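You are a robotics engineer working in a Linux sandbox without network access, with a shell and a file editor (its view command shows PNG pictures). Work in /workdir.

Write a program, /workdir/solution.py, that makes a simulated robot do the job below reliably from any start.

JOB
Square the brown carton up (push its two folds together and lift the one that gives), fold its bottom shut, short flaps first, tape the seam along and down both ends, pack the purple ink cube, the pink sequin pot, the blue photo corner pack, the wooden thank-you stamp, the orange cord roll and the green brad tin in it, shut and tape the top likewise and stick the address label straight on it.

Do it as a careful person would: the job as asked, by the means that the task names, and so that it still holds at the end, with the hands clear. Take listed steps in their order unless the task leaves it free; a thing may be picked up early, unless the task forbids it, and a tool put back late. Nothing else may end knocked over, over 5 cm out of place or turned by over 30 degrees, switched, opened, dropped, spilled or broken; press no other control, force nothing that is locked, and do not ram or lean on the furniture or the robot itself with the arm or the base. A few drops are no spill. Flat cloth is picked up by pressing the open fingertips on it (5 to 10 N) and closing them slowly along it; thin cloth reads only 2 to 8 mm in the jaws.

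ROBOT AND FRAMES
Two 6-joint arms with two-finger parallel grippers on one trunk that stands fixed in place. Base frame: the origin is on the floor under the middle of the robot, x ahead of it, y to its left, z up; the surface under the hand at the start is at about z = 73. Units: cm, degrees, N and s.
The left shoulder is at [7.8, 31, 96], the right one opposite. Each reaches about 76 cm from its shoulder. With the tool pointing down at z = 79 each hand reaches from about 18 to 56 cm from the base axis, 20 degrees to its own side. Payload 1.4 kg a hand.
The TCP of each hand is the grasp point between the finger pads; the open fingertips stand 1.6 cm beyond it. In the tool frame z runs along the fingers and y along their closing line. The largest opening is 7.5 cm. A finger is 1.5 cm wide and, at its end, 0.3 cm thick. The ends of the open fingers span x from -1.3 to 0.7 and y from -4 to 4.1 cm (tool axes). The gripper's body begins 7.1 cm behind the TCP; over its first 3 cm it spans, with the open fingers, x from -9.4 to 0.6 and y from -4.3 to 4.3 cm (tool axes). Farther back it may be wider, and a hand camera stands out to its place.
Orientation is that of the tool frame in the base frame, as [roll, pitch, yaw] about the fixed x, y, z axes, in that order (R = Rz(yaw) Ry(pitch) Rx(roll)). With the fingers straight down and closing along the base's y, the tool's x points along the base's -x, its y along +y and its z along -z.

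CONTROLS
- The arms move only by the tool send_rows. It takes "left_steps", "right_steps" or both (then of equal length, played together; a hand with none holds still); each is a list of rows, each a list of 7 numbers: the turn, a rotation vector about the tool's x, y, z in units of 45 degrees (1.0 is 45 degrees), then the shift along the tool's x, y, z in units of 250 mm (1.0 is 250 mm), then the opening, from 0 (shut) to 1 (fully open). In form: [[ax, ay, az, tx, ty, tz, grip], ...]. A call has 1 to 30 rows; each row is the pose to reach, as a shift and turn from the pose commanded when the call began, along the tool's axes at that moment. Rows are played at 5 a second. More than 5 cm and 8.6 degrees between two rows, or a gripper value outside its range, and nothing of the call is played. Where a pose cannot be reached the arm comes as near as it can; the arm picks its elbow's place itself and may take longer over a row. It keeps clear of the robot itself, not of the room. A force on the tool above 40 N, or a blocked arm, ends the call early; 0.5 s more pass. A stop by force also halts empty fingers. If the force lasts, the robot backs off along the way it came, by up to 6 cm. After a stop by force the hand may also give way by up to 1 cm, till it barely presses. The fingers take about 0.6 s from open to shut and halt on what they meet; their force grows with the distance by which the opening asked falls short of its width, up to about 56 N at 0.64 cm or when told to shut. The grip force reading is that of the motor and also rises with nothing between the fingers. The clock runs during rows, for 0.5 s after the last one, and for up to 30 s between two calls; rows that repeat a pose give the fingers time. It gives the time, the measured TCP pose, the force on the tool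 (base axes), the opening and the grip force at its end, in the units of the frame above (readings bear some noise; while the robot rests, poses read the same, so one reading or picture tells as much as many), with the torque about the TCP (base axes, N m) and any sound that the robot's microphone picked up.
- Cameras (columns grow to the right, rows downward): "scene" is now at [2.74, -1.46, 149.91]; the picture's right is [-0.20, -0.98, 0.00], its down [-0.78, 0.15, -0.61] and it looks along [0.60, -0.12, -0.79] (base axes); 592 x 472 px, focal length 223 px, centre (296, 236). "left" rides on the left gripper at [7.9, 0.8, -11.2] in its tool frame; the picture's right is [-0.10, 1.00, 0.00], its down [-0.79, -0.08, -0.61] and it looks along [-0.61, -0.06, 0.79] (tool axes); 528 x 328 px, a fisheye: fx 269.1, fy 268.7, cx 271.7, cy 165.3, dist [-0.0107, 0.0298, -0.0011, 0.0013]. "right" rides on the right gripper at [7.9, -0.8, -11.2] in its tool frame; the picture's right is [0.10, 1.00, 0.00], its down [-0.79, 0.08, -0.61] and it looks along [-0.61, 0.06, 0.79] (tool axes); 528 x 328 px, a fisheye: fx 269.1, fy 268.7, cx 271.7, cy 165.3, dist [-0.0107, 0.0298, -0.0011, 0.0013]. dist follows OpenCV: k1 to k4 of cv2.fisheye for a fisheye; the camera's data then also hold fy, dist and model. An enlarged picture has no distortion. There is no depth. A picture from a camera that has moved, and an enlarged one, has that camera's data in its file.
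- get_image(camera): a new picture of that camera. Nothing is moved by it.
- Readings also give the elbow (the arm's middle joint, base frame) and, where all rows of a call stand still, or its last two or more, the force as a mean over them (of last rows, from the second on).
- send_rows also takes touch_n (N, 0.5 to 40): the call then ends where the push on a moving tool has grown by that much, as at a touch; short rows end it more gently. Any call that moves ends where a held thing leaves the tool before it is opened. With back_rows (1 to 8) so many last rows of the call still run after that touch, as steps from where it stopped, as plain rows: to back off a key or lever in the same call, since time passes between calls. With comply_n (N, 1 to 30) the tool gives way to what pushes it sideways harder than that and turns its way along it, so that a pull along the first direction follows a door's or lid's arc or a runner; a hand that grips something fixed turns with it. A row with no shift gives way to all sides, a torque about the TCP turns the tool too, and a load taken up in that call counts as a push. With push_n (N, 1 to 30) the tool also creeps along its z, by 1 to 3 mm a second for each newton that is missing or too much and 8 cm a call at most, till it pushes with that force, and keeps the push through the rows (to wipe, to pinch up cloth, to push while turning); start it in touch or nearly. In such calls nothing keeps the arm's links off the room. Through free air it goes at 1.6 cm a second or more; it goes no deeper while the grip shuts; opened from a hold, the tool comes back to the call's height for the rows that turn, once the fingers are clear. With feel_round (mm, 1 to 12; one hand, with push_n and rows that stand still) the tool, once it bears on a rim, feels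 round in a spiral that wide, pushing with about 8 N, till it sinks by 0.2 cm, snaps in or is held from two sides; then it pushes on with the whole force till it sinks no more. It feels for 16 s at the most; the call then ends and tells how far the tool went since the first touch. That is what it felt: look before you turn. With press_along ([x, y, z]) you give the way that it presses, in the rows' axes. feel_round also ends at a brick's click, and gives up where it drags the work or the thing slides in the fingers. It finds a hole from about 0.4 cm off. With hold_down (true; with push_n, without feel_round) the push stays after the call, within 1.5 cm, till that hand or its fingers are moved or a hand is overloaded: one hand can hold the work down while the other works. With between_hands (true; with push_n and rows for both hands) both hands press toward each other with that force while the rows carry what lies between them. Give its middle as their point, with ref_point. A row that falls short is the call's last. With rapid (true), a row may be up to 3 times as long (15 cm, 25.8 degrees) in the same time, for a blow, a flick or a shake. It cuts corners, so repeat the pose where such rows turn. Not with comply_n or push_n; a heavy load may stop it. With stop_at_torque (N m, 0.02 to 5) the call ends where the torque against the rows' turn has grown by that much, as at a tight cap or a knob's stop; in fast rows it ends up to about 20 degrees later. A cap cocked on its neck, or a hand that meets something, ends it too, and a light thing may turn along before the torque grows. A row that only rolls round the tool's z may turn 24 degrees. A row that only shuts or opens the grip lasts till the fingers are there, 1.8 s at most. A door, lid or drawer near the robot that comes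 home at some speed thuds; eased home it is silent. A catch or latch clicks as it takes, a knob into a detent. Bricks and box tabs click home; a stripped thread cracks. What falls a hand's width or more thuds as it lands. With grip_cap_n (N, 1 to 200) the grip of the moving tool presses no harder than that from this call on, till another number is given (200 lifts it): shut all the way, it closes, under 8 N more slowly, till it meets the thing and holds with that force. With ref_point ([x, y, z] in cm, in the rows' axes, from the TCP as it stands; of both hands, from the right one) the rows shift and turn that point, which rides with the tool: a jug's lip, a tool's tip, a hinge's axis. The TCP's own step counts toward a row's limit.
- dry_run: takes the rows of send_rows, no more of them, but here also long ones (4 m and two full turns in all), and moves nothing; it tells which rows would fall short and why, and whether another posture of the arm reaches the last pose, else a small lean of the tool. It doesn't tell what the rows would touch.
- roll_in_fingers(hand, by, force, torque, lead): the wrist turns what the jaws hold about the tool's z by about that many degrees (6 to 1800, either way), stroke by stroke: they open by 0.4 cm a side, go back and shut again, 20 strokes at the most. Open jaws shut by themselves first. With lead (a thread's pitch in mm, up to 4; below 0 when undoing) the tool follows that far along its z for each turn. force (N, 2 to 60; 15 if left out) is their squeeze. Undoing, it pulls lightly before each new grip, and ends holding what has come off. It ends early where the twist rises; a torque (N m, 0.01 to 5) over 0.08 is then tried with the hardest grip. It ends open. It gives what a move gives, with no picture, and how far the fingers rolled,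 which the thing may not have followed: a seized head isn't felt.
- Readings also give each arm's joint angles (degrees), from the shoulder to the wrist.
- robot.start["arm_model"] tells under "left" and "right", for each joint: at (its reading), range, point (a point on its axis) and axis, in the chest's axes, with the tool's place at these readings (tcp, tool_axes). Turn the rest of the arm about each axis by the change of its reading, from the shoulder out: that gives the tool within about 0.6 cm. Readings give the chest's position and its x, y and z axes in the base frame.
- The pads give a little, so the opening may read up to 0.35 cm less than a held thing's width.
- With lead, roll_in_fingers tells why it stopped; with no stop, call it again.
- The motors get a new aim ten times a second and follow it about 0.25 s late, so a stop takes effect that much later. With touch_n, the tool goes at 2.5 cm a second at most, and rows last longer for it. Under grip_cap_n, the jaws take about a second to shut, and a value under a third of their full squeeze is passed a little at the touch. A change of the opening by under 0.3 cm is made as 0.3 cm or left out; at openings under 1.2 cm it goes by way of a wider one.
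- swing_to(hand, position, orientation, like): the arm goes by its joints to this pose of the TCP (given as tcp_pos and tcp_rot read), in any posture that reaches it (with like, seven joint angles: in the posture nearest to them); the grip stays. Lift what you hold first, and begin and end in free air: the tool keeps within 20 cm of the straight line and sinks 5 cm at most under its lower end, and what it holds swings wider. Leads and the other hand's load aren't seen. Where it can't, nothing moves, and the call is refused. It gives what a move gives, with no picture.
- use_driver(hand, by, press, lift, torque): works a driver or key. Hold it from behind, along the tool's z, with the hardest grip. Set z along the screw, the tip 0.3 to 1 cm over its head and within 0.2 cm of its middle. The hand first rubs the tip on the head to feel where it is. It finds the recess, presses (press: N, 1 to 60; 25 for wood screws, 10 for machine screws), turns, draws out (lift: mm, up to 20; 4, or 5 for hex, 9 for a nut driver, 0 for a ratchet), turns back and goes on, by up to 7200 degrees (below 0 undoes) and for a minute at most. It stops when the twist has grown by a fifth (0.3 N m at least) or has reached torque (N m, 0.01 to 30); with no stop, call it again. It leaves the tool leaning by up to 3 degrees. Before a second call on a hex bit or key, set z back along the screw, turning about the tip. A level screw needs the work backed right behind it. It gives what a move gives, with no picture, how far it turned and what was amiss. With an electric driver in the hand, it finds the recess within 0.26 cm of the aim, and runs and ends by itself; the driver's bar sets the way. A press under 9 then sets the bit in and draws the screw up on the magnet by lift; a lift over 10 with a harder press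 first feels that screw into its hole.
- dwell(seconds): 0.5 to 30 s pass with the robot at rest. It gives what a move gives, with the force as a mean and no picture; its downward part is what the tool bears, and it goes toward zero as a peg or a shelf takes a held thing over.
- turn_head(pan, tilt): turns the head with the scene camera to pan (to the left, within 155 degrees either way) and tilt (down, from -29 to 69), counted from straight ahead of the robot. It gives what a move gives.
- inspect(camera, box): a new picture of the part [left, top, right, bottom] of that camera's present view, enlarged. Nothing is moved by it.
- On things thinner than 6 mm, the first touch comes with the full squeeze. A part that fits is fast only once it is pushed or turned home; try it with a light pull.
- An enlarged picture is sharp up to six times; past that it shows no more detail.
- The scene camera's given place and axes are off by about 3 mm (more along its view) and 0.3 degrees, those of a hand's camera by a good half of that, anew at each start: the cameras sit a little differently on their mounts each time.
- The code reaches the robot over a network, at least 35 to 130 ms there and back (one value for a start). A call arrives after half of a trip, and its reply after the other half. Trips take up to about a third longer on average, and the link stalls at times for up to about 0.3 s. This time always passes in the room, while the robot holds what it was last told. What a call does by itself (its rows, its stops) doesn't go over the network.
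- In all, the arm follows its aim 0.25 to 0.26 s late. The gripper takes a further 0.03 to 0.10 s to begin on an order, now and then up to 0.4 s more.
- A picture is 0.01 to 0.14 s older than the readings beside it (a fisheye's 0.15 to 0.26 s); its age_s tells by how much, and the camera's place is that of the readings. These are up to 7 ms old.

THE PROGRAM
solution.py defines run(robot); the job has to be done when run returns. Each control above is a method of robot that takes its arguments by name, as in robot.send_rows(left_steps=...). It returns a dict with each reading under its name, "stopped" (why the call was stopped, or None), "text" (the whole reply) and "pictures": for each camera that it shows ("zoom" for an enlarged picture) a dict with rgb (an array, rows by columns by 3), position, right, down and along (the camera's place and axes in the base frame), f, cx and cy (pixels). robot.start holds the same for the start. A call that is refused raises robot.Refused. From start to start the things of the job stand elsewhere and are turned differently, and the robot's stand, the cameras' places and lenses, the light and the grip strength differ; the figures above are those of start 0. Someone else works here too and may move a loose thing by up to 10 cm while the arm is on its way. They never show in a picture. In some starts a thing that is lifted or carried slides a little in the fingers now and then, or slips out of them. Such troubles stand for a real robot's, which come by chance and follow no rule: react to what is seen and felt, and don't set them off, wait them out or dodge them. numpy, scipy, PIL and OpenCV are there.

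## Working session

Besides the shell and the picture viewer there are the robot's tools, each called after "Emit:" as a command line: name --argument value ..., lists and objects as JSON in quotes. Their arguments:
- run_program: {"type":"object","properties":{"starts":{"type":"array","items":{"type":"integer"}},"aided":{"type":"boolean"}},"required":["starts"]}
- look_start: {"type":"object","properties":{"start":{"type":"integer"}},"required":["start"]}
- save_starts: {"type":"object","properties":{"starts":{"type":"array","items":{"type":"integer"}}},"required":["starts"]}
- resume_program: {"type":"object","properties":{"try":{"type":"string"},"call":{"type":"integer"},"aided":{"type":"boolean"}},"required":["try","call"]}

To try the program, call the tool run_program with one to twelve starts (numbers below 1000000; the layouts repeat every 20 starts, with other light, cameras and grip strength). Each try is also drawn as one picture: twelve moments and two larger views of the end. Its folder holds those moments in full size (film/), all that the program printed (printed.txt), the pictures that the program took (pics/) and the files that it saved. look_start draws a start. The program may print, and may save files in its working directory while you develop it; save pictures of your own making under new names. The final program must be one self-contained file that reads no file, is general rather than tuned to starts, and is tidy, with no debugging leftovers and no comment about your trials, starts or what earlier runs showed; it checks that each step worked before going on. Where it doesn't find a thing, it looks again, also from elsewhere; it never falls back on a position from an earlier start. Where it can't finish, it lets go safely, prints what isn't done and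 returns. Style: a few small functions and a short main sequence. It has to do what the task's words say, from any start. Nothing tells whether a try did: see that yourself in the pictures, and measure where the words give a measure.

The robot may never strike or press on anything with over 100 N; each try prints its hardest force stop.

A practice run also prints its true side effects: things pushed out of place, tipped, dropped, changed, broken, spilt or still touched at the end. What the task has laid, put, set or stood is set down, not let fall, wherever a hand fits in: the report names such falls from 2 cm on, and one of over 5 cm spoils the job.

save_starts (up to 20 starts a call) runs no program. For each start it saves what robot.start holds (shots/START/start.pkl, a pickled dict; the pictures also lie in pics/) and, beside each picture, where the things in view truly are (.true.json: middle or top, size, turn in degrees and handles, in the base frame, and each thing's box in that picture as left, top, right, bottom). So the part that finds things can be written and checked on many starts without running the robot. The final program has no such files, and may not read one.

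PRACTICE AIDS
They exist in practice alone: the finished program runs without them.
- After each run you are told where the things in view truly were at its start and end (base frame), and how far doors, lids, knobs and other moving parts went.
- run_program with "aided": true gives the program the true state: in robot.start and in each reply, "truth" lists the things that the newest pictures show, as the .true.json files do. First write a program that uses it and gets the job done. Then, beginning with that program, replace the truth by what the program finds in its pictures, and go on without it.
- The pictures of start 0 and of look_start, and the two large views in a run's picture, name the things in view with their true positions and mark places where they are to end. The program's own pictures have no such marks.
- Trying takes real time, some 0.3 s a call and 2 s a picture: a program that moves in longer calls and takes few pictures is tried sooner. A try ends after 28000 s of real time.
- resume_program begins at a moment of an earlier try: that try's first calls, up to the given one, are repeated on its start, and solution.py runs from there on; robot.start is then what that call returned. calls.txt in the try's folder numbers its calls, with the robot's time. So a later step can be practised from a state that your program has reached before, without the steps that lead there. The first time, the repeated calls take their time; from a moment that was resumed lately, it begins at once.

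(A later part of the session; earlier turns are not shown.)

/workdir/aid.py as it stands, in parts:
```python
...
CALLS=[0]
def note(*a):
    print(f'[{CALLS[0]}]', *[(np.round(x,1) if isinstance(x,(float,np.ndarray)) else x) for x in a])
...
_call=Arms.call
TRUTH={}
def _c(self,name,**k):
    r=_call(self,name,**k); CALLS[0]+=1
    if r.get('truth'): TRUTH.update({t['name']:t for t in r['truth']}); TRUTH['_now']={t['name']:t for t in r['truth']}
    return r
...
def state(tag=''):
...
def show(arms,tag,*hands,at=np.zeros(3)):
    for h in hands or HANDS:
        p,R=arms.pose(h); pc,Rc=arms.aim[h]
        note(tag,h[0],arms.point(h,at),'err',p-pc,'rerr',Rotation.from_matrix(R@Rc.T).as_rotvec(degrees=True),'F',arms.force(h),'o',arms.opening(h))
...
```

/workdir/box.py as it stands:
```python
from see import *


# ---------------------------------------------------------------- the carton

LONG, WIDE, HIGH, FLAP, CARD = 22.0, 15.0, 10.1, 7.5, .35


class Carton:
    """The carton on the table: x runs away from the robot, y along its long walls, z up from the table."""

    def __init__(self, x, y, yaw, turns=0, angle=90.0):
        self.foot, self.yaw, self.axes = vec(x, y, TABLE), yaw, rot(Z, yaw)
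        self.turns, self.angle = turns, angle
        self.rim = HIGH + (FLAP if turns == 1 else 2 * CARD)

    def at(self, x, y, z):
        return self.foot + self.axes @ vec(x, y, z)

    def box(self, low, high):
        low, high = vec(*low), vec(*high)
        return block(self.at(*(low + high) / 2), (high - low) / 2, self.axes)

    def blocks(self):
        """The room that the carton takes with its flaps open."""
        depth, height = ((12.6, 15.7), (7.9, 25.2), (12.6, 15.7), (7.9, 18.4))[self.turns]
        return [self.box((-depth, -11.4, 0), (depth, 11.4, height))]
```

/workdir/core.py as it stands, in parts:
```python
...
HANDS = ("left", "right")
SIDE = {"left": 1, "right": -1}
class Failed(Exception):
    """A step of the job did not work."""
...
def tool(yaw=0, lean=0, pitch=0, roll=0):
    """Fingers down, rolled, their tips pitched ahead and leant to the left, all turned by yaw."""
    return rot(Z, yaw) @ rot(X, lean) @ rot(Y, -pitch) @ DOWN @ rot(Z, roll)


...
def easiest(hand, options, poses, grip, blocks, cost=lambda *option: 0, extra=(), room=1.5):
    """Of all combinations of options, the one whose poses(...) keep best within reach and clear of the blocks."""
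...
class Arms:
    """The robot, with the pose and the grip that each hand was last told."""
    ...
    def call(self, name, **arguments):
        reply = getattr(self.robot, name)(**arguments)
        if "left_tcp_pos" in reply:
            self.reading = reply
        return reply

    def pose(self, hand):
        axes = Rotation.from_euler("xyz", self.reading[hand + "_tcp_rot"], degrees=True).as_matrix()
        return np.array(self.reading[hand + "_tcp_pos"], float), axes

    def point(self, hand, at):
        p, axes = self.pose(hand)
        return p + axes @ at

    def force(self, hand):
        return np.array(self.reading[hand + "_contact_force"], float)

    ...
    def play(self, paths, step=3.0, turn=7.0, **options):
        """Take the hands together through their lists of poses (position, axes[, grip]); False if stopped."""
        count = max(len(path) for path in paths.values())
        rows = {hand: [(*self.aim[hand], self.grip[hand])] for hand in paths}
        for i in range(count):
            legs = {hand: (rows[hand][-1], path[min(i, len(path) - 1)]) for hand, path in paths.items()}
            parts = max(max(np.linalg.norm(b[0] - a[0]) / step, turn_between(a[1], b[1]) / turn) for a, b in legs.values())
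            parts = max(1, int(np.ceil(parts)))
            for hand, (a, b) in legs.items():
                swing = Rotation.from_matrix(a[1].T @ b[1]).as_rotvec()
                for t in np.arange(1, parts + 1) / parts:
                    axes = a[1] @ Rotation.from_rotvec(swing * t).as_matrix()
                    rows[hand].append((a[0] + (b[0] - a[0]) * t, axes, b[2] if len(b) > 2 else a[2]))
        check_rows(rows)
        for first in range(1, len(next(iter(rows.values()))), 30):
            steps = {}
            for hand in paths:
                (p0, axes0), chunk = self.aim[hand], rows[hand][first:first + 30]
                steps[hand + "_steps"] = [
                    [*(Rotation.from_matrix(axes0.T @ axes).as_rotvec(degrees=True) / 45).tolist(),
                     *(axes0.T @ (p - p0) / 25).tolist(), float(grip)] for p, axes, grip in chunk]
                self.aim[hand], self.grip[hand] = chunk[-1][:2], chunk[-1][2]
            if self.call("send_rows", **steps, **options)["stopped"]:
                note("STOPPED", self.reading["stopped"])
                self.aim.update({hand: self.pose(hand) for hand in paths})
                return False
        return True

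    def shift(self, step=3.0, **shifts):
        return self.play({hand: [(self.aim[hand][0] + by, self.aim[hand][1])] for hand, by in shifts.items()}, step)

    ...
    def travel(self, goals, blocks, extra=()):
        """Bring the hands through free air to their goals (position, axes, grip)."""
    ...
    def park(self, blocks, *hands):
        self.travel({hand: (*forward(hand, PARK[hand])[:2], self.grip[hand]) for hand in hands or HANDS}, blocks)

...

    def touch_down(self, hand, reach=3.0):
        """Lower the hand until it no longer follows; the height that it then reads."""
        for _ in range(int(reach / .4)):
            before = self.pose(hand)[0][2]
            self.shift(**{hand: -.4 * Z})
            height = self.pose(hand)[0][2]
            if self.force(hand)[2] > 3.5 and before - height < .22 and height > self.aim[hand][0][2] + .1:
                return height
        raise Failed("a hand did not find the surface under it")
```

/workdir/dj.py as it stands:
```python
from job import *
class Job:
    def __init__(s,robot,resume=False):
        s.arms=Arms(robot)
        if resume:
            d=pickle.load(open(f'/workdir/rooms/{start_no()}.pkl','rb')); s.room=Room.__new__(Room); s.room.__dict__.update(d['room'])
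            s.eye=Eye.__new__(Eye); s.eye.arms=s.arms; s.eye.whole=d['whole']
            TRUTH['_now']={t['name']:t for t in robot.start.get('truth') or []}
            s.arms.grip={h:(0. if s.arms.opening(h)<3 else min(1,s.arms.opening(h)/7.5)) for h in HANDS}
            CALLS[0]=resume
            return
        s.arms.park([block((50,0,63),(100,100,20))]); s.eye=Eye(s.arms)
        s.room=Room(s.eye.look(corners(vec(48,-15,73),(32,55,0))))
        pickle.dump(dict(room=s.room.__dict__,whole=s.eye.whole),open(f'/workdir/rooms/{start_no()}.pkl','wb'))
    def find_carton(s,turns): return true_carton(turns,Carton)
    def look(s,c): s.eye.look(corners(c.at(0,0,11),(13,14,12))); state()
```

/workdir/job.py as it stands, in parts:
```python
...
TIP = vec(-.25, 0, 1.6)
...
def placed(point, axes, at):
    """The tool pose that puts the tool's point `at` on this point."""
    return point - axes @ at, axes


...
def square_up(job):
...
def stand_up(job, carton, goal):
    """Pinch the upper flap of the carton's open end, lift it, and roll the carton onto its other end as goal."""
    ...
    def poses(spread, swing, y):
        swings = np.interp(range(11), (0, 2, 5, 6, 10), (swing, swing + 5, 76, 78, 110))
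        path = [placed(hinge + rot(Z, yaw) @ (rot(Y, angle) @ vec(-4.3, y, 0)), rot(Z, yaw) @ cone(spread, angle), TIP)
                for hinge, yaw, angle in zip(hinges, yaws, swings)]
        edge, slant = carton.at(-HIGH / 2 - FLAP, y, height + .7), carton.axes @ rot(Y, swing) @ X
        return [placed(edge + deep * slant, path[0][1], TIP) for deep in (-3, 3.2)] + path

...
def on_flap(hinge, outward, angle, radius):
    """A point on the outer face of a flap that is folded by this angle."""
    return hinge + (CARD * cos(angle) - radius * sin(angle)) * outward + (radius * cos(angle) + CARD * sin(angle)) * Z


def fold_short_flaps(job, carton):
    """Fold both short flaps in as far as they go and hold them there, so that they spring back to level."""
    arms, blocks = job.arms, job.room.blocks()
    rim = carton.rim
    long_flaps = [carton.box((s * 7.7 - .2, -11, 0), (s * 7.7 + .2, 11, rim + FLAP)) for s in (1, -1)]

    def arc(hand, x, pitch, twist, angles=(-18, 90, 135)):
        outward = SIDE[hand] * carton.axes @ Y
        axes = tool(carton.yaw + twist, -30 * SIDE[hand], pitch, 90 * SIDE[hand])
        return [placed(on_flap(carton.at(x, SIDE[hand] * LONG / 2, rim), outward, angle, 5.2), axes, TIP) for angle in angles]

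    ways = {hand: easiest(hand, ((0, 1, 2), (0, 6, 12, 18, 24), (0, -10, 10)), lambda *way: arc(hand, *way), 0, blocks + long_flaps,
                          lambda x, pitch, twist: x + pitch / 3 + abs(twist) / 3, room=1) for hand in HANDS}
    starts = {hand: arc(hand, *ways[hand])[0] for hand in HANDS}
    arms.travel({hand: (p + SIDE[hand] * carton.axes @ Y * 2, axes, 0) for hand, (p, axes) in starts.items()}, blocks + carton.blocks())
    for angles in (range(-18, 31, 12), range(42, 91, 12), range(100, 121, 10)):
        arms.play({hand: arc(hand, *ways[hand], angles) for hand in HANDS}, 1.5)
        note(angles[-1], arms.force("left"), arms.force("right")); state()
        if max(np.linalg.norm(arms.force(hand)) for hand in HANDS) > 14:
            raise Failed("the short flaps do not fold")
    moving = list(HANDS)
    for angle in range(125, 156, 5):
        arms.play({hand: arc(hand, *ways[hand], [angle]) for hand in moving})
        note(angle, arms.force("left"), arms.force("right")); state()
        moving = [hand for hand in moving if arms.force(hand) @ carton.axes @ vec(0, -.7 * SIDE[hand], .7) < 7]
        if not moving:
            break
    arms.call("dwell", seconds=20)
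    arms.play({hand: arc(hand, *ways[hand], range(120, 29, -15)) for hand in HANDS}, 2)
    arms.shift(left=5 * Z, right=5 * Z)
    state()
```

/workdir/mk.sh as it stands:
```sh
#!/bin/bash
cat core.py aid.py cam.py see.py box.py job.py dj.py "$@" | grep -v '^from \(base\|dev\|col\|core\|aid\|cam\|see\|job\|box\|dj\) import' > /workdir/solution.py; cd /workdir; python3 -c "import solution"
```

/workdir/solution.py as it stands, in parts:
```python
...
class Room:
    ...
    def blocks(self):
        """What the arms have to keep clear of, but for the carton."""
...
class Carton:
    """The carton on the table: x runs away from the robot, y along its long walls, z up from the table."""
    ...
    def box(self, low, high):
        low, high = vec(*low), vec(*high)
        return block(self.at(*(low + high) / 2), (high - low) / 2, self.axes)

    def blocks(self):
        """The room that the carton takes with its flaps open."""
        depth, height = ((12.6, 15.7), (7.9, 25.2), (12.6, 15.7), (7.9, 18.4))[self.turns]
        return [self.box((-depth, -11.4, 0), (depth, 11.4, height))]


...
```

Emit:
resume_program --try "046_start1" --call 58 --aided true

```text
start 1: the program ran to its end; ended at 139 s after 17 calls; force stops 0; side effects: swap carton left bottom is still touched; swap carton right bottom is still touched; picture: runs/047_start1/film.png
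truly, at the start (base frame, cm): brown carton middle [41.7, -12.7, 73.2], turned -106.0 degrees; purple ink cube middle [35.2, 30.9, 74.6], turned -102.0 degrees; brown carton inside top [37.4, -11.5, 80.8], turned -106.0 degrees; pink sequin pot middle [34.1, 23.4, 74.8], turned -97.0 degrees; blue photo corner pack middle [33.0, 15.9, 74.7], turned -101.0 degrees; wooden thank-you stamp middle [42.7, 29.8, 74.7], turned -96.0 degrees; orange cord roll middle [41.6, 22.3, 74.9], turned -100.0 degrees; green brad tin middle [40.5, 14.8, 74.5], turned -95.0 degrees; address label middle [55.6, 11.2, 80.5], turned -80.0 degrees; brown carton left bottom flap middle [34.5, -7.0, 73.8], turned to 0.0 degrees (shut 90.0, open 0.0); brown carton front bottom flap middle [33.2, -10.2, 73.2], turned to 0.0 degrees (shut 90.0, open 0.0); brown carton left wall middle [42.7, -9.3, 73.8], turned to 2.0 degrees (shut 90.0, open 0.0); brown carton back bottom flap middle [29.0, -24.6, 74.1], turned to 0.0 degrees (shut 90.0, open 0.0); supplies tray middle [37.9, 22.8, 73.5], turned -98.0 degrees; brown carton back wall middle [37.5, -27.1, 74.1], turned to 178.0 degrees (shut 90.0, open 0.0); brown carton left top flap middle [50.8, -11.7, 73.8], turned to 0.0 degrees (shut 90.0, open 0.0)
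truly, at the end (base frame, cm): brown carton middle [26.2, -17.0, 85.6], turned -92.0 degrees; purple ink cube middle [35.2, 30.9, 74.6], turned -102.0 degrees; brown carton inside top [33.9, -17.3, 90.1], turned -92.0 degrees; pink sequin pot middle [34.1, 23.4, 74.8], turned -97.0 degrees; blue photo corner pack middle [33.0, 15.9, 74.7], turned -101.0 degrees; wooden thank-you stamp middle [42.7, 29.8, 74.7], turned -96.0 degrees; orange cord roll middle [41.6, 22.3, 74.9], turned -100.0 degrees; green brad tin middle [40.5, 14.8, 74.5], turned -95.0 degrees; address label middle [55.6, 11.2, 80.5], turned -80.0 degrees; brown carton right bottom flap middle [33.6, -26.1, 93.1], turned to 42.7 degrees (shut 90.0, open 0.0); brown carton left bottom flap middle [34.2, -6.6, 94.1], turned to 3.8 degrees (shut 90.0, open 0.0); brown carton left wall middle [34.3, -6.3, 85.6], turned to 88.3 degrees (shut 90.0, open 0.0); brown carton right wall middle [33.5, -28.7, 85.6], turned to 88.3 degrees (shut 90.0, open 0.0); brown carton back bottom flap middle [42.0, -18.0, 94.5], turned to -6.7 degrees (shut 90.0, open 0.0); brown carton front bottom flap middle [26.3, -17.0, 94.5], turned to 1.1 degrees (shut 90.0, open 0.0); brown carton left top flap middle [34.3, -6.3, 77.2], turned to -0.0 degrees (shut 90.0, open 0.0)
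truly, parts that move: brown carton left bottom flap turns from 90 (shut) to 0 (open) degrees: 0 at the start, 0 to 11.2 on the way, 3.8 at the end; brown carton front bottom flap turns from 90 (shut) to 0 (open) degrees: 0 at the start, 0 to 1.2 on the way, 1.1 at the end; brown carton left wall turns from 90 (shut) to 0 (open) degrees: 2 at the start, 2 to 92.6 on the way, 88.3 at the end; brown carton back bottom flap turns from 90 (shut) to 0 (open) degrees: 0 at the start, -20.1 to 0.1 on the way, -6.7 at the end; brown carton back wall turns from 90 (shut) to 0 (open) degrees: 178 at the start, 87.4 to 178 on the way, 90.7 at the end; brown carton left top flap turns from 90 (shut) to 0 (open) degrees: 0 at the start, 0 to 0 on the way, -0 at the end; window handle turns from 0 (shut) to 90 (open) degrees: 0 at the start, 0 to 0 on the way, 0 at the end; brown carton right bottom flap turns from 90 (shut) to 0 (open) degrees: 0 at the start, 0 to 42.7 on the way, 42.7 at the end
[58] REACH right 36 37 [ 33.  -33.8  96.9] [ -31.   11.  104.   90.   39. -126.]
[60] REACH right 0 6 [ 33.  -33.8  96.9] [ -31.   11.  104.   90.   39. -126.]
[61] -18 [-1.3  1.9  0.1] [ 1.4 -1.5  0.6] [35.1 -1.6 95.1] [ 32.3 -32.7  95.5]
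[61]  C[26.6, -16.7, 85.6] yaw-94 tilt90 bbf=-7 w 89.4
[61] REACH right 0 5 [ 33.  -31.8  96.9] [ -27.    8.  108.   86.   38. -121.]
[62] -8 [-0.6  1.4  0.1] [ 0.5 -0.9  0.2] [35.3 -2.6 95.3] [ 32.6 -31.7  95.8]
[62]  C[26.6, -16.7, 85.6] yaw-94 tilt90 bbf=-7 w 89.4
[63] 0 [-1.2  1.6  0.1] [ 2.4 -1.4  0.2] [35.1 -3.4 95.5] [ 32.8 -30.8  96. ]
[63]  C[26.6, -16.7, 85.6] yaw-94 tilt90 bbf=-7 w 89.4
[64]  C[26.6, -16.7, 85.6] yaw-94 tilt90 bbf=-7 w 89.4
[65] 5 [-1.2  0.4  0.3] [ 0.5 -1.6  1.2] [35.1 -3.9 95.5] [ 33.  -30.3  96. ]
[65]  C[26.6, -16.7, 85.6] yaw-94 tilt90 bbf=-7 w 89.4
[66] 10 [-0.6  0.2 -0.3] [ 0.2 -0.4 -0.1] [35.2 -4.4 95.4] [ 32.9 -29.8  95.8]
[66]  C[26.6, -16.7, 85.6] yaw-94 tilt90 bbf=-7 w 89.4
[67] 15 [-1.4  1.4 -1. ] [ 0.7 -1.6  0.4] [35.2 -4.9 95.3] [ 33.  -29.3  95.7]
[67]  C[26.6, -16.7, 85.6] yaw-94 tilt90 bbf=-7 w 89.4
[68] 20 [-0.4  1.5  0.8] [ 0.3 -1.9  0.6] [35.2 -5.4 95.1] [ 33.2 -28.8  95.5]
[68]  C[26.6, -16.7, 85.6] yaw-94 tilt90 bbf=-7 w 89.4
[69] 25 [-0.3  2.2 -0.1] [ 1.  -1.6  0.4] [35.1 -6.  94.9] [ 33.3 -28.4  95.3]
[69]  C[26.6, -16.4, 85.6] yaw-94 tilt90 bbf=-7 w 89.3
[70]  C[26.6, -16.4, 85.6] yaw-94 tilt90 bbf=-7 w 89.3
[71] 30 [-0.8  2.8  0.6] [ 0.4 -2.4 -0.3] [35.2 -6.2 94.5] [ 33.5 -28.1  95.1]
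[71]  C[26.6, -16.4, 85.6] yaw-94 tilt90 lbf=4 rbf=5 bbf=-7 w 89.3
[72] 40 [-1.   6.5  0.5] [ 0.8 -5.2  0. ] [35.2 -6.5 93.6] [ 33.8 -27.6  94.3]
[72]  C[26.6, -16.4, 85.6] yaw-94 tilt90 rbf=12 lbf=9 bbf=-7 w 89.3
[73] 50 [-0.2  9.9  1.9] [ 1.5 -7.9  2.6] [35.3 -6.5 92.3] [ 34.1 -27.3  93.5]
[73]  C[26.6, -16.4, 85.6] yaw-94 tilt90 rbf=20 lbf=11 bbf=-7 w 89.3
[74] 60 [ 0.  10.2  1.3] [-0.3 -8.4  4.3] [35.1 -6.6 91. ] [ 34.2 -26.7  92.7]
[74]  C[26.2, -17.0, 85.6] yaw-92 tilt90 rbf=43 lbf=4 bbf=-7 w 88.3
[75]  C[26.2, -17.0, 85.6] yaw-92 tilt90 rbf=43 lbf=4 bbf=-7 w 88.3
```

```bash
cd /workdir && python3 - <<'E'
s=open('aid.py').read()
s=s.replace("""    r=_call(self,name,**k); CALLS[0]+=1
""","""    AIMS.setdefault(CALLS[0],LAST.get('aim'))
    r=_call(self,name,**k); CALLS[0]+=1
    LAST['arms']=self
""").replace("TRUTH={}\n","TRUTH={}\nAIMS={}; LAST={}\n")
s=s.replace("AIMS.setdefault(CALLS[0],LAST.get('aim'))\n    ","")
s=s.replace("    LAST['arms']=self\n","""    if r.get('stopped'): AIMS[CALLS[0]]=({h:self.pose(h) if h+'_steps' in k else self.aim[h] for h in HANDS},dict(self.grip))
    else: AIMS[CALLS[0]]=(dict(self.aim),dict(self.grip))
    pickle.dump(AIMS,open('aims.pkl','wb'))
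""")
open('aid.py','w').write(s)
s=open('dj.py').read()
s=s.replace("def __init__(s,robot,resume=False):","def __init__(s,robot,run=None,resume=False):")
s=s.replace("""            CALLS[0]=resume
""","""            CALLS[0]=resume
            f=f'/workdir/runs/{run}/aims.pkl'
            if os.path.exists(f):
                AIMS.update({k:v for k,v in pickle.load(open(f,'rb')).items() if k<=resume})
                s.arms.aim,s.arms.grip=map(dict,AIMS[resume])
            else: print('NO AIMS')
""")
open('dj.py','w').write(s)
E
cat > t2.py <<'E'
from dj import *
def run(robot):
    arms=Arms(robot)
    arms.play({'left':[(arms.aim['left'][0]+[45,0,10],arms.aim['left'][1])],'right':[(arms.aim['right'][0]+[0,0,5],arms.aim['right'][1])]})
    print(arms.reading['text']); print(list(arms.reading)); show(arms,'a')
    arms.shift(left=Z*0,right=Z*0); print(arms.reading['text'][:300]); show(arms,'b')
    arms.shift(left=X*-10,right=Z*0); print(arms.reading['text'][:300]); show(arms,'c')
E
./mk.sh t2.py
```

```text
(no output)
```

Emit:
run_program --starts '[0]' --aided true

```text
start 0: the program ran to its end; ended at 4 s after 3 calls; force stops 0; side effects: none; picture: runs/048_start0/film.png
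truly, at the start (base frame, cm): brown carton middle [55.8, -20.5, 73.2], turned -85.0 degrees; purple ink cube middle [56.6, 5.8, 74.6], turned 105.0 degrees; brown carton inside top [51.3, -20.8, 80.8], turned -85.0 degrees; pink sequin pot middle [54.1, 13.0, 74.8], turned 110.0 degrees; blue photo corner pack middle [51.7, 20.2, 74.7], turned 106.0 degrees; wooden thank-you stamp middle [49.4, 3.4, 74.7], turned 111.0 degrees; orange cord roll middle [46.9, 10.5, 74.9], turned 107.0 degrees; green brad tin middle [44.5, 17.7, 74.5], turned 112.0 degrees; address label middle [68.8, 4.6, 80.5], turned -105.0 degrees; brown carton left bottom flap middle [47.0, -17.7, 73.8], turned to 0.0 degrees (shut 90.0, open 0.0); brown carton front bottom flap middle [46.9, -21.2, 73.2], turned to 0.0 degrees (shut 90.0, open 0.0); window handle middle [49.4, 47.9, 110.7], turned to 0.0 degrees (shut 0.0, open 90.0); brown carton left wall middle [55.5, -17.0, 73.8], turned to 2.0 degrees (shut 90.0, open 0.0); brown carton back bottom flap middle [48.2, -36.1, 74.1], turned to 0.0 degrees (shut 90.0, open 0.0); brown carton left top flap middle [64.0, -16.2, 73.8], turned to 0.0 degrees (shut 90.0, open 0.0); brown carton back wall middle [57.1, -35.4, 74.1], turned to 178.0 degrees (shut 90.0, open 0.0)
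truly, at the end (base frame, cm): brown carton middle [55.8, -20.5, 73.2], turned -85.0 degrees; purple ink cube middle [56.6, 5.8, 74.6], turned 105.0 degrees; brown carton inside top [51.3, -20.8, 80.8], turned -85.0 degrees; pink sequin pot middle [54.1, 13.0, 74.8], turned 110.0 degrees; blue photo corner pack middle [51.7, 20.2, 74.7], turned 106.0 degrees; wooden thank-you stamp middle [49.4, 3.4, 74.7], turned 111.0 degrees; orange cord roll middle [46.9, 10.5, 74.9], turned 107.0 degrees; green brad tin middle [44.5, 17.7, 74.5], turned 112.0 degrees; address label middle [68.8, 4.6, 80.5], turned -105.0 degrees; brown carton left bottom flap middle [47.0, -17.7, 73.8], turned to 0.0 degrees (shut 90.0, open 0.0); brown carton front bottom flap middle [46.9, -21.2, 73.2], turned to 0.0 degrees (shut 90.0, open 0.0); window handle middle [49.4, 47.9, 110.7], turned to 0.0 degrees (shut 0.0, open 90.0); brown carton left wall middle [55.5, -17.0, 73.8], turned to 2.0 degrees (shut 90.0, open 0.0); brown carton back bottom flap middle [48.2, -36.1, 74.1], turned to 0.0 degrees (shut 90.0, open 0.0); brown carton left top flap middle [64.0, -16.2, 73.8], turned to 0.0 degrees (shut 90.0, open 0.0); brown carton back wall middle [57.1, -35.4, 74.1], turned to 178.0 degrees (shut 90.0, open 0.0)
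truly, parts that move: brown carton left bottom flap turns from 90 (shut) to 0 (open) degrees: 0 at the start, 0 to 0 on the way, 0 at the end; brown carton front bottom flap turns from 90 (shut) to 0 (open) degrees: 0 at the start, 0 to 0 on the way, 0 at the end; window handle turns from 0 (shut) to 90 (open) degrees: 0 at the start, 0 to 0 on the way, 0 at the end; brown carton left wall turns from 90 (shut) to 0 (open) degrees: 2 at the start, 2 to 2 on the way, 2 at the end; brown carton back bottom flap turns from 90 (shut) to 0 (open) degrees: 0 at the start, 0 to 0 on the way, 0 at the end; brown carton left top flap turns from 90 (shut) to 0 (open) degrees: 0 at the start, 0 to 0 on the way, 0 at the end; brown carton back wall turns from 90 (shut) to 0 (open) degrees: 178 at the start, 178 to 178 on the way, 178 at the end
.3, 77.6, 90.1, -22.6]
left_elbow: [16.81, 34.6, 120.5]
right_tcp_pos: [36.13, -15.79, 95.55]
right_tcp_rot: [179.6, 0.0, -179.6]
right_contact_force: [0.4, 0.1, 0.7]
right_torque: [0.0, -0.02, -0.01]
right_opening: 7.52
right_grip_force: 0.0
right_joint angles: [22.3, 22.4, 0.0, 83.3, 74.2, 89.6, 21.9]
right_elbow: [17.1, -25.39, 120.41]
left joints allow a turn about the tool's z of: [90.0, -150.0]
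right joints allow a turn about the tool's z of: [100.0, -140.0]
the left forearm leant on something, up to 50 N
chest position: [-0.02, -0.01, 96.03]
chest axes: [[1.0, 0.0, 0.0001], [0.0, 1.0, 0.0001], [-0.0001, -0.0001, 1.0]]
head pan, tilt: [-11.3, 52.3]
stops so far: 1
stopped in row 5 (left hand): the arm was blocked (forearm on something outside); the commanded pose is now the measured one
['stopped', 'text', 'time_s', 'left_tcp_pos', 'left_tcp_rot', 'left_contact_force', 'left_torque', 'left_opening', 'left_grip_force', 'left_joint angles', 'left_elbow', 'right_tcp_pos', 'right_tcp_rot', 'right_contact_force', 'right_torque', 'right_opening', 'right_grip_force', 'right_joint angles', 'right_elbow', "left joints allow a turn about the tool's z of", "right joints allow a turn about the tool's z of", 'the left forearm leant on something, up to 50 N', 'chest position', 'chest axes', 'head pan, tilt', 'stops so far', 'stopped in row 5 (left hand)', 'truth', 'pictures']
[1] a l [35.1 44.1 96.6] err [0. 0. 0.] rerr [0. 0. 0.] F [0.7 0.4 0.8] o 7.5
[1] a r [ 36.1 -15.8  95.6] err [0. 0. 0.] rerr [0. 0. 0.] F [0.4 0.1 0.7] o 7.5
time_s: 2.3
left_tcp_pos: [35.06, 44.15, 96.56]
left_tcp_rot: [-179.5, -1.3, -179.7]
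left_contact_force: [1.0, -0.4, 1.0]
left_mean force: [0.09, 0.11, 0.96]
left_torque: [-0.02, 0.03, 0.0]
left_opening: 7.52
left_grip_force: 0.0
left_joint angles: [-22.9, 21.6, 0.0, 82.3, 77.5, 90.1, -22.6]
left_el
[2] b l [35.1 44.2 96.6] err [ 0.  0. -0.] rerr [ 0.  -0.1  0. ] F [ 1.  -0.4  1. ] o 7.5
[2] b r [ 36.1 -15.8  95.6] err [-0.  0.  0.] rerr [0. 0. 0.] F [0.6 0.5 1. ] o 7.5
time_s: 3.8
left_tcp_pos: [25.23, 44.39, 96.39]
left_tcp_rot: [-179.7, -0.8, -179.5]
left_contact_force: [2.1, 1.7, 0.4]
left_torque: [0.0, 0.05, 0.03]
left_opening: 7.52
left_grip_force: 0.0
left_joint angles: [-31.3, 1.9, 0.0, 106.5, 72.4, 90.2, -30.8]
left_elbow: [8.51, 31.51, 122.4]
right_tcp_po
[3] c l [25.2 44.4 96.4] err [ 0.2  0.2 -0.2] rerr [ 0.2 -0.6  0.2] F [2.1 1.7 0.4] o 7.5
[3] c r [ 36.1 -15.8  95.5] err [-0.  0. -0.] rerr [0. 0. 0.] F [1.4 1.2 0. ] o 7.5
```

```bash
cd /workdir && cat > t2.py <<'E'
from dj import *
def run(robot):
    arms=Arms(robot)
    arms.play({'right':[(arms.aim['right'][0]+[25,0,10],arms.aim['right'][1])],'left':[(arms.aim['left'][0]+[0,-5,0],arms.aim['left'][1])]})
    print(arms.reading['text'][-600:], arms.reading['stopped']); show(arms,'a')
    arms.shift(left=Z*0,right=Z*0); print(arms.reading['text'][-200:]); show(arms,'b')
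    arms.shift(right=X*-25,left=Z*0); print(arms.reading['text'][-200:]); show(arms,'c')
E
./mk.sh t2.py
```

```text
(no output)
```

Emit:
run_program --starts '[0]' --aided true

```text
start 0: the program ran to its end; ended at 5 s after 3 calls; force stops 0; side effects: none; picture: runs/049_start0/film.png
truly, at the start (base frame, cm): brown carton middle [55.8, -20.5, 73.2], turned -85.0 degrees; purple ink cube middle [56.6, 5.8, 74.6], turned 105.0 degrees; brown carton inside top [51.3, -20.8, 80.8], turned -85.0 degrees; pink sequin pot middle [54.1, 13.0, 74.8], turned 110.0 degrees; blue photo corner pack middle [51.7, 20.2, 74.7], turned 106.0 degrees; wooden thank-you stamp middle [49.4, 3.4, 74.7], turned 111.0 degrees; orange cord roll middle [46.9, 10.5, 74.9], turned 107.0 degrees; green brad tin middle [44.5, 17.7, 74.5], turned 112.0 degrees; address label middle [68.8, 4.6, 80.5], turned -105.0 degrees; brown carton left bottom flap middle [47.0, -17.7, 73.8], turned to 0.0 degrees (shut 90.0, open 0.0); brown carton front bottom flap middle [46.9, -21.2, 73.2], turned to 0.0 degrees (shut 90.0, open 0.0); window handle middle [49.4, 47.9, 110.7], turned to 0.0 degrees (shut 0.0, open 90.0); brown carton left wall middle [55.5, -17.0, 73.8], turned to 2.0 degrees (shut 90.0, open 0.0); brown carton back bottom flap middle [48.2, -36.1, 74.1], turned to 0.0 degrees (shut 90.0, open 0.0); brown carton left top flap middle [64.0, -16.2, 73.8], turned to 0.0 degrees (shut 90.0, open 0.0); brown carton back wall middle [57.1, -35.4, 74.1], turned to 178.0 degrees (shut 90.0, open 0.0)
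truly, at the end (base frame, cm): brown carton middle [55.8, -20.5, 73.2], turned -85.0 degrees; purple ink cube middle [56.6, 5.8, 74.6], turned 105.0 degrees; brown carton inside top [51.3, -20.8, 80.8], turned -85.0 degrees; pink sequin pot middle [54.1, 13.0, 74.8], turned 110.0 degrees; blue photo corner pack middle [51.7, 20.2, 74.7], turned 106.0 degrees; wooden thank-you stamp middle [49.4, 3.4, 74.7], turned 111.0 degrees; orange cord roll middle [46.9, 10.5, 74.9], turned 107.0 degrees; green brad tin middle [44.5, 17.7, 74.5], turned 112.0 degrees; address label middle [68.8, 4.6, 80.5], turned -105.0 degrees; window handle middle [49.4, 47.9, 110.7], turned to 0.0 degrees (shut 0.0, open 90.0); brown carton left bottom flap middle [47.0, -17.7, 73.8], turned to 0.0 degrees (shut 90.0, open 0.0); brown carton front bottom flap middle [46.9, -21.2, 73.2], turned to 0.0 degrees (shut 90.0, open 0.0); brown carton back bottom flap middle [48.2, -36.1, 74.1], turned to 0.0 degrees (shut 90.0, open 0.0); brown carton left wall middle [55.5, -17.0, 73.8], turned to 2.0 degrees (shut 90.0, open 0.0); supplies tray middle [50.5, 11.8, 73.5], turned 109.0 degrees
truly, parts that move: brown carton left bottom flap turns from 90 (shut) to 0 (open) degrees: 0 at the start, 0 to 0 on the way, 0 at the end; brown carton front bottom flap turns from 90 (shut) to 0 (open) degrees: 0 at the start, 0 to 0 on the way, 0 at the end; window handle turns from 0 (shut) to 90 (open) degrees: 0 at the start, 0 to 0 on the way, 0 at the end; brown carton left wall turns from 90 (shut) to 0 (open) degrees: 2 at the start, 2 to 2 on the way, 2 at the end; brown carton back bottom flap turns from 90 (shut) to 0 (open) degrees: 0 at the start, 0 to 0 on the way, 0 at the end; brown carton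 left top flap turns from 90 (shut) to 0 (open) degrees: 0 at the start, 0 to 0 on the way, 0 at the end; brown carton back wall turns from 90 (shut) to 0 (open) degrees: 178 at the start, 178 to 178 on the way, 178 at the end; brown carton front top flap turns from 90 (shut) to 0 (open) degrees: 0 at the start, 0 to 0 on the way, 0 at the end
[0] REACH right 9 10 [ 61.2 -15.8 104.7] [ 13.  61.  14. 105.  90.  13.]
 [-3.0, -1.0, -0.7]
right_torque: [0.0, -0.03, -0.02]
right_opening: 7.52
right_grip_force: 0.0
right_joint angles: [18.8, 39.7, 0.0, 51.9, 88.0, 89.7, 18.7]
right_elbow: [23.9, -23.89, 116.31]
right hand out of reach, approached as far as the arm can: row 3 (row 3: joint 4 at its end (1 is at the shoulder); short by 1.6 cm and 0.0 degrees)
left joints allow a turn about the tool's z of: [90.0, -150.0]
right joints allow a turn about the tool's z of: [100.0, -140.0]
chest position: [-0.01, 0.0, 96.03]
chest axes: [[1.0, 0.0, 0.0], [0.0, 1.0, 0.0], [0.0, 0.0, 1.0]]
head pan, tilt: [-11.3, 52.3] None
[1] a l [27.5 42.7 94.4] err [ 0.   3.4 -0. ] rerr [-0.1  0.2 -0.2] F [1.4 1.1 0.4] o 7.5
[1] a r [ 43.  -15.9  97.6] err [-18.2  -0.   -7.1] rerr [ 0.  -0.2 -0.2] F [-3.  -1.  -0.7] o 7.5
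[1] REACH right 0 2 [ 61.2 -15.8 104.7] [ 13.  61.  14. 105.  90.  13.]
50.0]
right joints allow a turn about the tool's z of: [100.0, -140.0]
chest position: [-0.01, 0.0, 96.03]
chest axes: [[1.0, 0.0, 0.0], [0.0, 1.0, 0.0], [0.0, 0.0, 1.0]]
head pan, tilt: [-11.3, 52.3]
[2] b l [27.5 42.7 94.4] err [-0.   3.4 -0. ] rerr [-0.1  0.2 -0.2] F [1.8 0.2 0.5] o 7.5
[2] b r [ 43.  -15.8  97.5] err [-18.2  -0.   -7.2] rerr [ 0.  -0.2 -0.2] F [-2.5 -0.5 -0.3] o 7.5
[2] REACH right 0 10 [ 61.2 -15.8 104.7] [ 13.  61.  14. 105.  90.  13.]
150.0]
right joints allow a turn about the tool's z of: [80.0, -170.0]
chest position: [-0.01, 0.0, 96.03]
chest axes: [[1.0, 0.0, 0.0], [0.0, 1.0, 0.0], [0.0, 0.0, 1.0]]
head pan, tilt: [-11.3, 52.3]
[3] c l [27.5 42.7 94.4] err [-0.   3.4 -0. ] rerr [-0.1  0.2 -0.2] F [1.5 0.2 0.7] o 7.5
[3] c r [ 18.2 -15.7  97.1] err [-17.9   0.2  -7.5] rerr [0.3 0.1 0.3] F [1.5 1.1 0.5] o 7.5
```

```bash
cd /workdir && python3 - <<'E'
s=open('core.py').read()
s=s.replace("""            if self.call("send_rows", **steps, **options)["stopped"]:
                note("STOPPED", self.reading["stopped"])
""","""            reply = self.call("send_rows", **steps, **options)
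            if reply["stopped"] or "out of reach" in reply["text"]:
                note("STOPPED", reply["stopped"] or re.findall(".*out of reach.*", reply["text"]))
""")
open('core.py','w').write(s)
s=open('aid.py').read()
s=s.replace("if r.get('stopped'):","if r.get('stopped') or 'out of reach' in r.get('text',''):")
open('aid.py','w').write(s)
s=open('job.py').read()
s=s.replace("76, 78, 110))","76, 77, 86))")
open('job.py','w').write(s)
E
cat > t1.py <<'E'
from dj import *
def run(robot):
    job=Job(robot)
    square_up(job); job.arms.park(job.room.blocks()+[Carton(40,-19,0).box((-15,-14,0),(15,14,16))],'right'); job.look(Carton(40,-19,0))
    c=job.find_carton(0); g=Carton(max(36,job.room.edge+10),-19,0,1)
    stand_up(job,c,g); job.look(g)
    c=job.find_carton(1); fold_short_flaps(job,c); job.arms.park(job.room.blocks()+c.blocks()); job.look(c)
E
grep -n "def run" -A8 runs/035_start1/solution.py; ./mk.sh t1.py
```

```text
684:def run(robot):
685-    job=Job(robot); square_up(job)
686-    c=job.find_carton(0); job.arms.park(job.room.blocks()+c.blocks(),'right'); job.look(c)
687-    c=job.find_carton(0); g=Carton(max(36,job.room.edge+9),-19,0,1)
688-    quarter_turn(job,c,g); job.look(g)
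```

Emit:
run_program --starts '[1]' --aided true

```text
start 1: the program crashed; ended at 128 s after 59 calls; force stops 0; side effects: swap carton left is still touched; swap carton left bottom is still touched; swap carton right bottom is still touched; picture: runs/050_start1/film.png
truly, at the start (base frame, cm): brown carton middle [41.7, -12.7, 73.2], turned -106.0 degrees; purple ink cube middle [35.2, 30.9, 74.6], turned -102.0 degrees; brown carton inside top [37.4, -11.5, 80.8], turned -106.0 degrees; pink sequin pot middle [34.1, 23.4, 74.8], turned -97.0 degrees; blue photo corner pack middle [33.0, 15.9, 74.7], turned -101.0 degrees; wooden thank-you stamp middle [42.7, 29.8, 74.7], turned -96.0 degrees; orange cord roll middle [41.6, 22.3, 74.9], turned -100.0 degrees; green brad tin middle [40.5, 14.8, 74.5], turned -95.0 degrees; address label middle [55.6, 11.2, 80.5], turned -80.0 degrees; brown carton left bottom flap middle [34.5, -7.0, 73.8], turned to 0.0 degrees (shut 90.0, open 0.0); brown carton front bottom flap middle [33.2, -10.2, 73.2], turned to 0.0 degrees (shut 90.0, open 0.0); brown carton left wall middle [42.7, -9.3, 73.8], turned to 2.0 degrees (shut 90.0, open 0.0); brown carton back bottom flap middle [29.0, -24.6, 74.1], turned to 0.0 degrees (shut 90.0, open 0.0); supplies tray middle [37.9, 22.8, 73.5], turned -98.0 degrees; brown carton back wall middle [37.5, -27.1, 74.1], turned to 178.0 degrees (shut 90.0, open 0.0); brown carton left top flap middle [50.8, -11.7, 73.8], turned to 0.0 degrees (shut 90.0, open 0.0)
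truly, at the end (base frame, cm): brown carton middle [26.9, -17.6, 85.6], turned -77.0 degrees; purple ink cube middle [35.2, 30.9, 74.6], turned -102.0 degrees; brown carton inside top [34.4, -15.9, 90.1], turned -77.0 degrees; pink sequin pot middle [34.1, 23.4, 74.8], turned -97.0 degrees; blue photo corner pack middle [33.0, 15.9, 74.7], turned -101.0 degrees; wooden thank-you stamp middle [42.7, 29.8, 74.7], turned -96.0 degrees; orange cord roll middle [41.6, 22.3, 74.9], turned -100.0 degrees; green brad tin middle [40.5, 14.8, 74.5], turned -95.0 degrees; address label middle [55.6, 11.2, 80.5], turned -80.0 degrees; brown carton right bottom flap middle [37.3, -25.8, 92.0], turned to 63.5 degrees (shut 90.0, open 0.0); brown carton left bottom flap middle [32.0, -9.0, 93.8], turned to 25.3 degrees (shut 90.0, open 0.0); brown carton left wall middle [32.1, -7.4, 85.6], turned to 71.5 degrees (shut 90.0, open 0.0); brown carton right wall middle [36.9, -29.2, 85.6], turned to 71.5 degrees (shut 90.0, open 0.0); brown carton back bottom flap middle [44.2, -18.6, 93.9], turned to -32.4 degrees (shut 90.0, open 0.0); brown carton back wall middle [42.2, -19.0, 85.6], turned to 108.5 degrees (shut 90.0, open 0.0); brown carton front bottom flap middle [26.5, -17.7, 94.5], turned to -6.2 degrees (shut 90.0, open 0.0)
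truly, parts that move: brown carton left bottom flap turns from 90 (shut) to 0 (open) degrees: 0 at the start, 0 to 25.3 on the way, 25.3 at the end; brown carton front bottom flap turns from 90 (shut) to 0 (open) degrees: 0 at the start, -6.2 to 1.2 on the way, -6.2 at the end; brown carton left wall turns from 90 (shut) to 0 (open) degrees: 2 at the start, 2 to 135 on the way, 71.5 at the end; brown carton back bottom flap turns from 90 (shut) to 0 (open) degrees: 0 at the start, -32.4 to 3.5 on the way, -32.4 at the end; brown carton back wall turns from 90 (shut) to 0 (open) degrees: 178 at the start, 45 to 178 on the way, 108.5 at the end; brown carton left top flap turns from 90 (shut) to 0 (open) degrees: 0 at the start, 0 to 0 on the way, -0 at the end; window handle turns from 0 (shut) to 90 (open) degrees: 0 at the start, 0 to 0 on the way, 0 at the end; brown carton back top flap turns from 90 (shut) to 0 (open) degrees: 0 at the start, 0 to 0 on the way, 0 at the end
2.5 [-1.3 -4.1  1.9]
[29] {'left': np.float64(74.79), 'right': np.float64(75.38)} [41.4  0.6 75.6] [40.9 -0.5 76.5]
[29]  C[42.2, -11.5, 73.5] yaw-105 tilt2 w 63.0
[30] 98 r [ 34.7 -29.3  88.1] err [ 1.  -0.9  0.4] rerr [-2.8 -2.6 -0.5] F [ 0.1 -1.6 10.9] o 7.5
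[30]  C[40.3, -20.2, 73.9] yaw-100 tilt4 lbf=4 w 96.6
[30] press r [ 34.7 -29.3  88.1] err [ 1.  -0.9  0.4] rerr [-2.8 -2.6 -0.5] F [ 0.1 -1.6 10.9] o 7.5
[30]  C[40.3, -20.2, 73.9] yaw-100 tilt4 lbf=4 w 96.6
[32]  C[39.8, -20.0, 73.2] yaw-98 tilt0 w 95.6
[33] lean 99.5 100.8 [-0.4 -0.4  5.3] 4.0
[34] lean 104.0 105.8 [ 0.4 -0.6  4.4] 3.7
[35] lean 108.5 111.2 [0.2 0.  5.4] 3.3
[36] lean 113.0 116.2 [0.2 0.1 4.2] 2.8
[37] lean 117.5 121.6 [-0.6  0.9  4.6] 2.2
[38] lean 122.0 126.6 [-0.1  0.7  3.2] 1.5
[39] lean 126.5 131.6 [0.1 1.5 3.4] 0.7
[40] lean 131.0 135.0 [0.8 0.2 8.2] -0.0
[41]  C[39.8, -20.0, 73.2] yaw-98 tilt0 w 135.0
[42]  C[39.5, -19.7, 73.2] yaw-100 tilt0 w 92.6
[44]  C[39.5, -19.7, 73.2] yaw-100 tilt0 w 92.6
[44] easiest left (40, 36, 2.5) margin 34.0 gap 1.5
[48]  C[39.7, -19.7, 73.2] yaw-100 tilt0 w 91.5
[49] 0.8
[49]  C[39.6, -19.6, 73.7] yaw-100 tilt5 bbf=-19 w 91.4
[50] [ 0.7 -0.4 -1.6]
[50]  C[32.7, -18.6, 78.6] yaw-95 tilt28 bbf=-13 w 91.1
[51] [-1.8  1.9 -2. ]
[51]  C[22.8, -18.3, 85.0] yaw-89 tilt67 bbf=-9 w 91.1
[52] [ 0.9 -0.3  1.9]
[52]  C[22.9, -18.0, 84.8] yaw-89 tilt68 bbf=-8 w 87.0
[53] [-2.9  2.9  5.5]
[53]  C[28.2, -17.9, 85.8] yaw-89 tilt91 bbf=4 w 85.3
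[54]  C[28.1, -18.0, 85.6] yaw-89 tilt90 bbf=-2 w 85.3
[56]  C[28.1, -18.0, 85.6] yaw-89 tilt90 bbf=-2 w 85.3
[56] easiest left (0, 0, 0) margin 33.0 gap 3.1
[56] easiest right (0, 6, 0) margin 15.0 gap 2.2
[58] 30 [-0.7  6.3 -0.4] [ 0.9 -4.6  2.4]
[58]  C[28.2, -17.3, 85.6] yaw-88 tilt90 lbf=14 rbf=18 bbf=-2 w 84.8
[59] 90 [ 2.6 12.4 10. ] [-4.9 -9.8 28.1]
[59]  C[26.9, -17.6, 85.6] yaw-77 tilt90 rbf=64 lbf=25 bbf=-32 fbf=-6 w 71.5
Traceback (most recent call last):
  File "solution.py", line 786, in run
    c=job.find_carton(1); fold_short_flaps(job,c); job.arms.park(job.room.blocks()+c.blocks()); job.look(c)
                          ~~~~~~~~~~~~~~~~^^^^^^^
  File "solution.py", line 749, in fold_short_flaps
    raise Failed("the short flaps do not fold")
<run_path>.Failed: the short flaps do not fold
```

```bash
cd /workdir && python3 - <<'E'
s=open('core.py').read()
s=s.replace('''    def touch_down(self''','''    def track(self, goals, at, offsets):
        """Move to the goals plus the offsets, and learn from what the tools' point `at` falls short for the next step."""
        moved = self.play({hand: [(p + offsets[hand], axes)] for hand, (p, axes) in goals.items()}, 1.5)
        for hand, (p, axes) in goals.items():
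            offsets[hand] = offsets[hand] + np.clip(.8 * (p + axes @ at - self.point(hand, at)), -.8, .8)
        return moved

    def touch_down(self''')
open('core.py','w').write(s)
s=open('job.py').read()
a=s.index('def fold_short_flaps')
s=s[:a]+'''def fold_short_flaps(job, carton):
    """Fold both short flaps in as far as they go and hold them there, so that they spring back to level."""
    arms, blocks = job.arms, job.room.blocks()
    rim = carton.rim
    long_flaps = [carton.box((s * 7.7 - .2, -11, 0), (s * 7.7 + .2, 11, rim + FLAP)) for s in (1, -1)]

    def arc(hand, pitch, angles=(-18, 90, 135)):
        outward = SIDE[hand] * carton.axes @ Y
        axes = tool(carton.yaw, -30 * SIDE[hand], pitch, 90 * SIDE[hand])
        return [placed(on_flap(carton.at(0, SIDE[hand] * LONG / 2, rim - CARD), outward, angle, 5.6), axes, TIP) for angle in angles]

    pitch = {hand: easiest(hand, ((0, 4, 8, 12, 16),), lambda pitch: arc(hand, pitch), .6, blocks + long_flaps,
                           lambda pitch: pitch * 2, room=1)[0] for hand in HANDS}
    arms.travel({hand: (*arc(hand, pitch[hand], [-35])[0], .6) for hand in HANDS}, blocks + carton.blocks())
    offsets = {hand: np.zeros(3) for hand in HANDS}
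    for angle in (-20, -10, 0, 6, 12, 18, 24, 32, 40, 50, 60, 70, 80, 90, 100, 110, 118, 125, 130, 135, 140):
        arms.track({hand: arc(hand, pitch[hand], [angle])[0] for hand in HANDS}, TIP, offsets)
        note(angle, arms.force("left"), arms.force("right"), offsets["left"], offsets["right"]); state()
        if max(np.linalg.norm(arms.force(hand)) for hand in HANDS) > 14:
            if angle < 120:
                raise Failed("the short flaps do not fold")
            break
    arms.call("dwell", seconds=20)
    arms.play({hand: arc(hand, pitch[hand], range(120, 29, -15)) for hand in HANDS}, 2)
    arms.shift(left=5 * Z, right=5 * Z)
    state()
'''
open('job.py','w').write(s)
E
cat > t1.py <<'E'
from dj import *
def run(robot):
    job=Job(robot,'050_start1',56)
    c=job.find_carton(1); fold_short_flaps(job,c); job.arms.park(job.room.blocks()+c.blocks()); job.look(c)
E
./mk.sh t1.py
```

```text
(no output)
```

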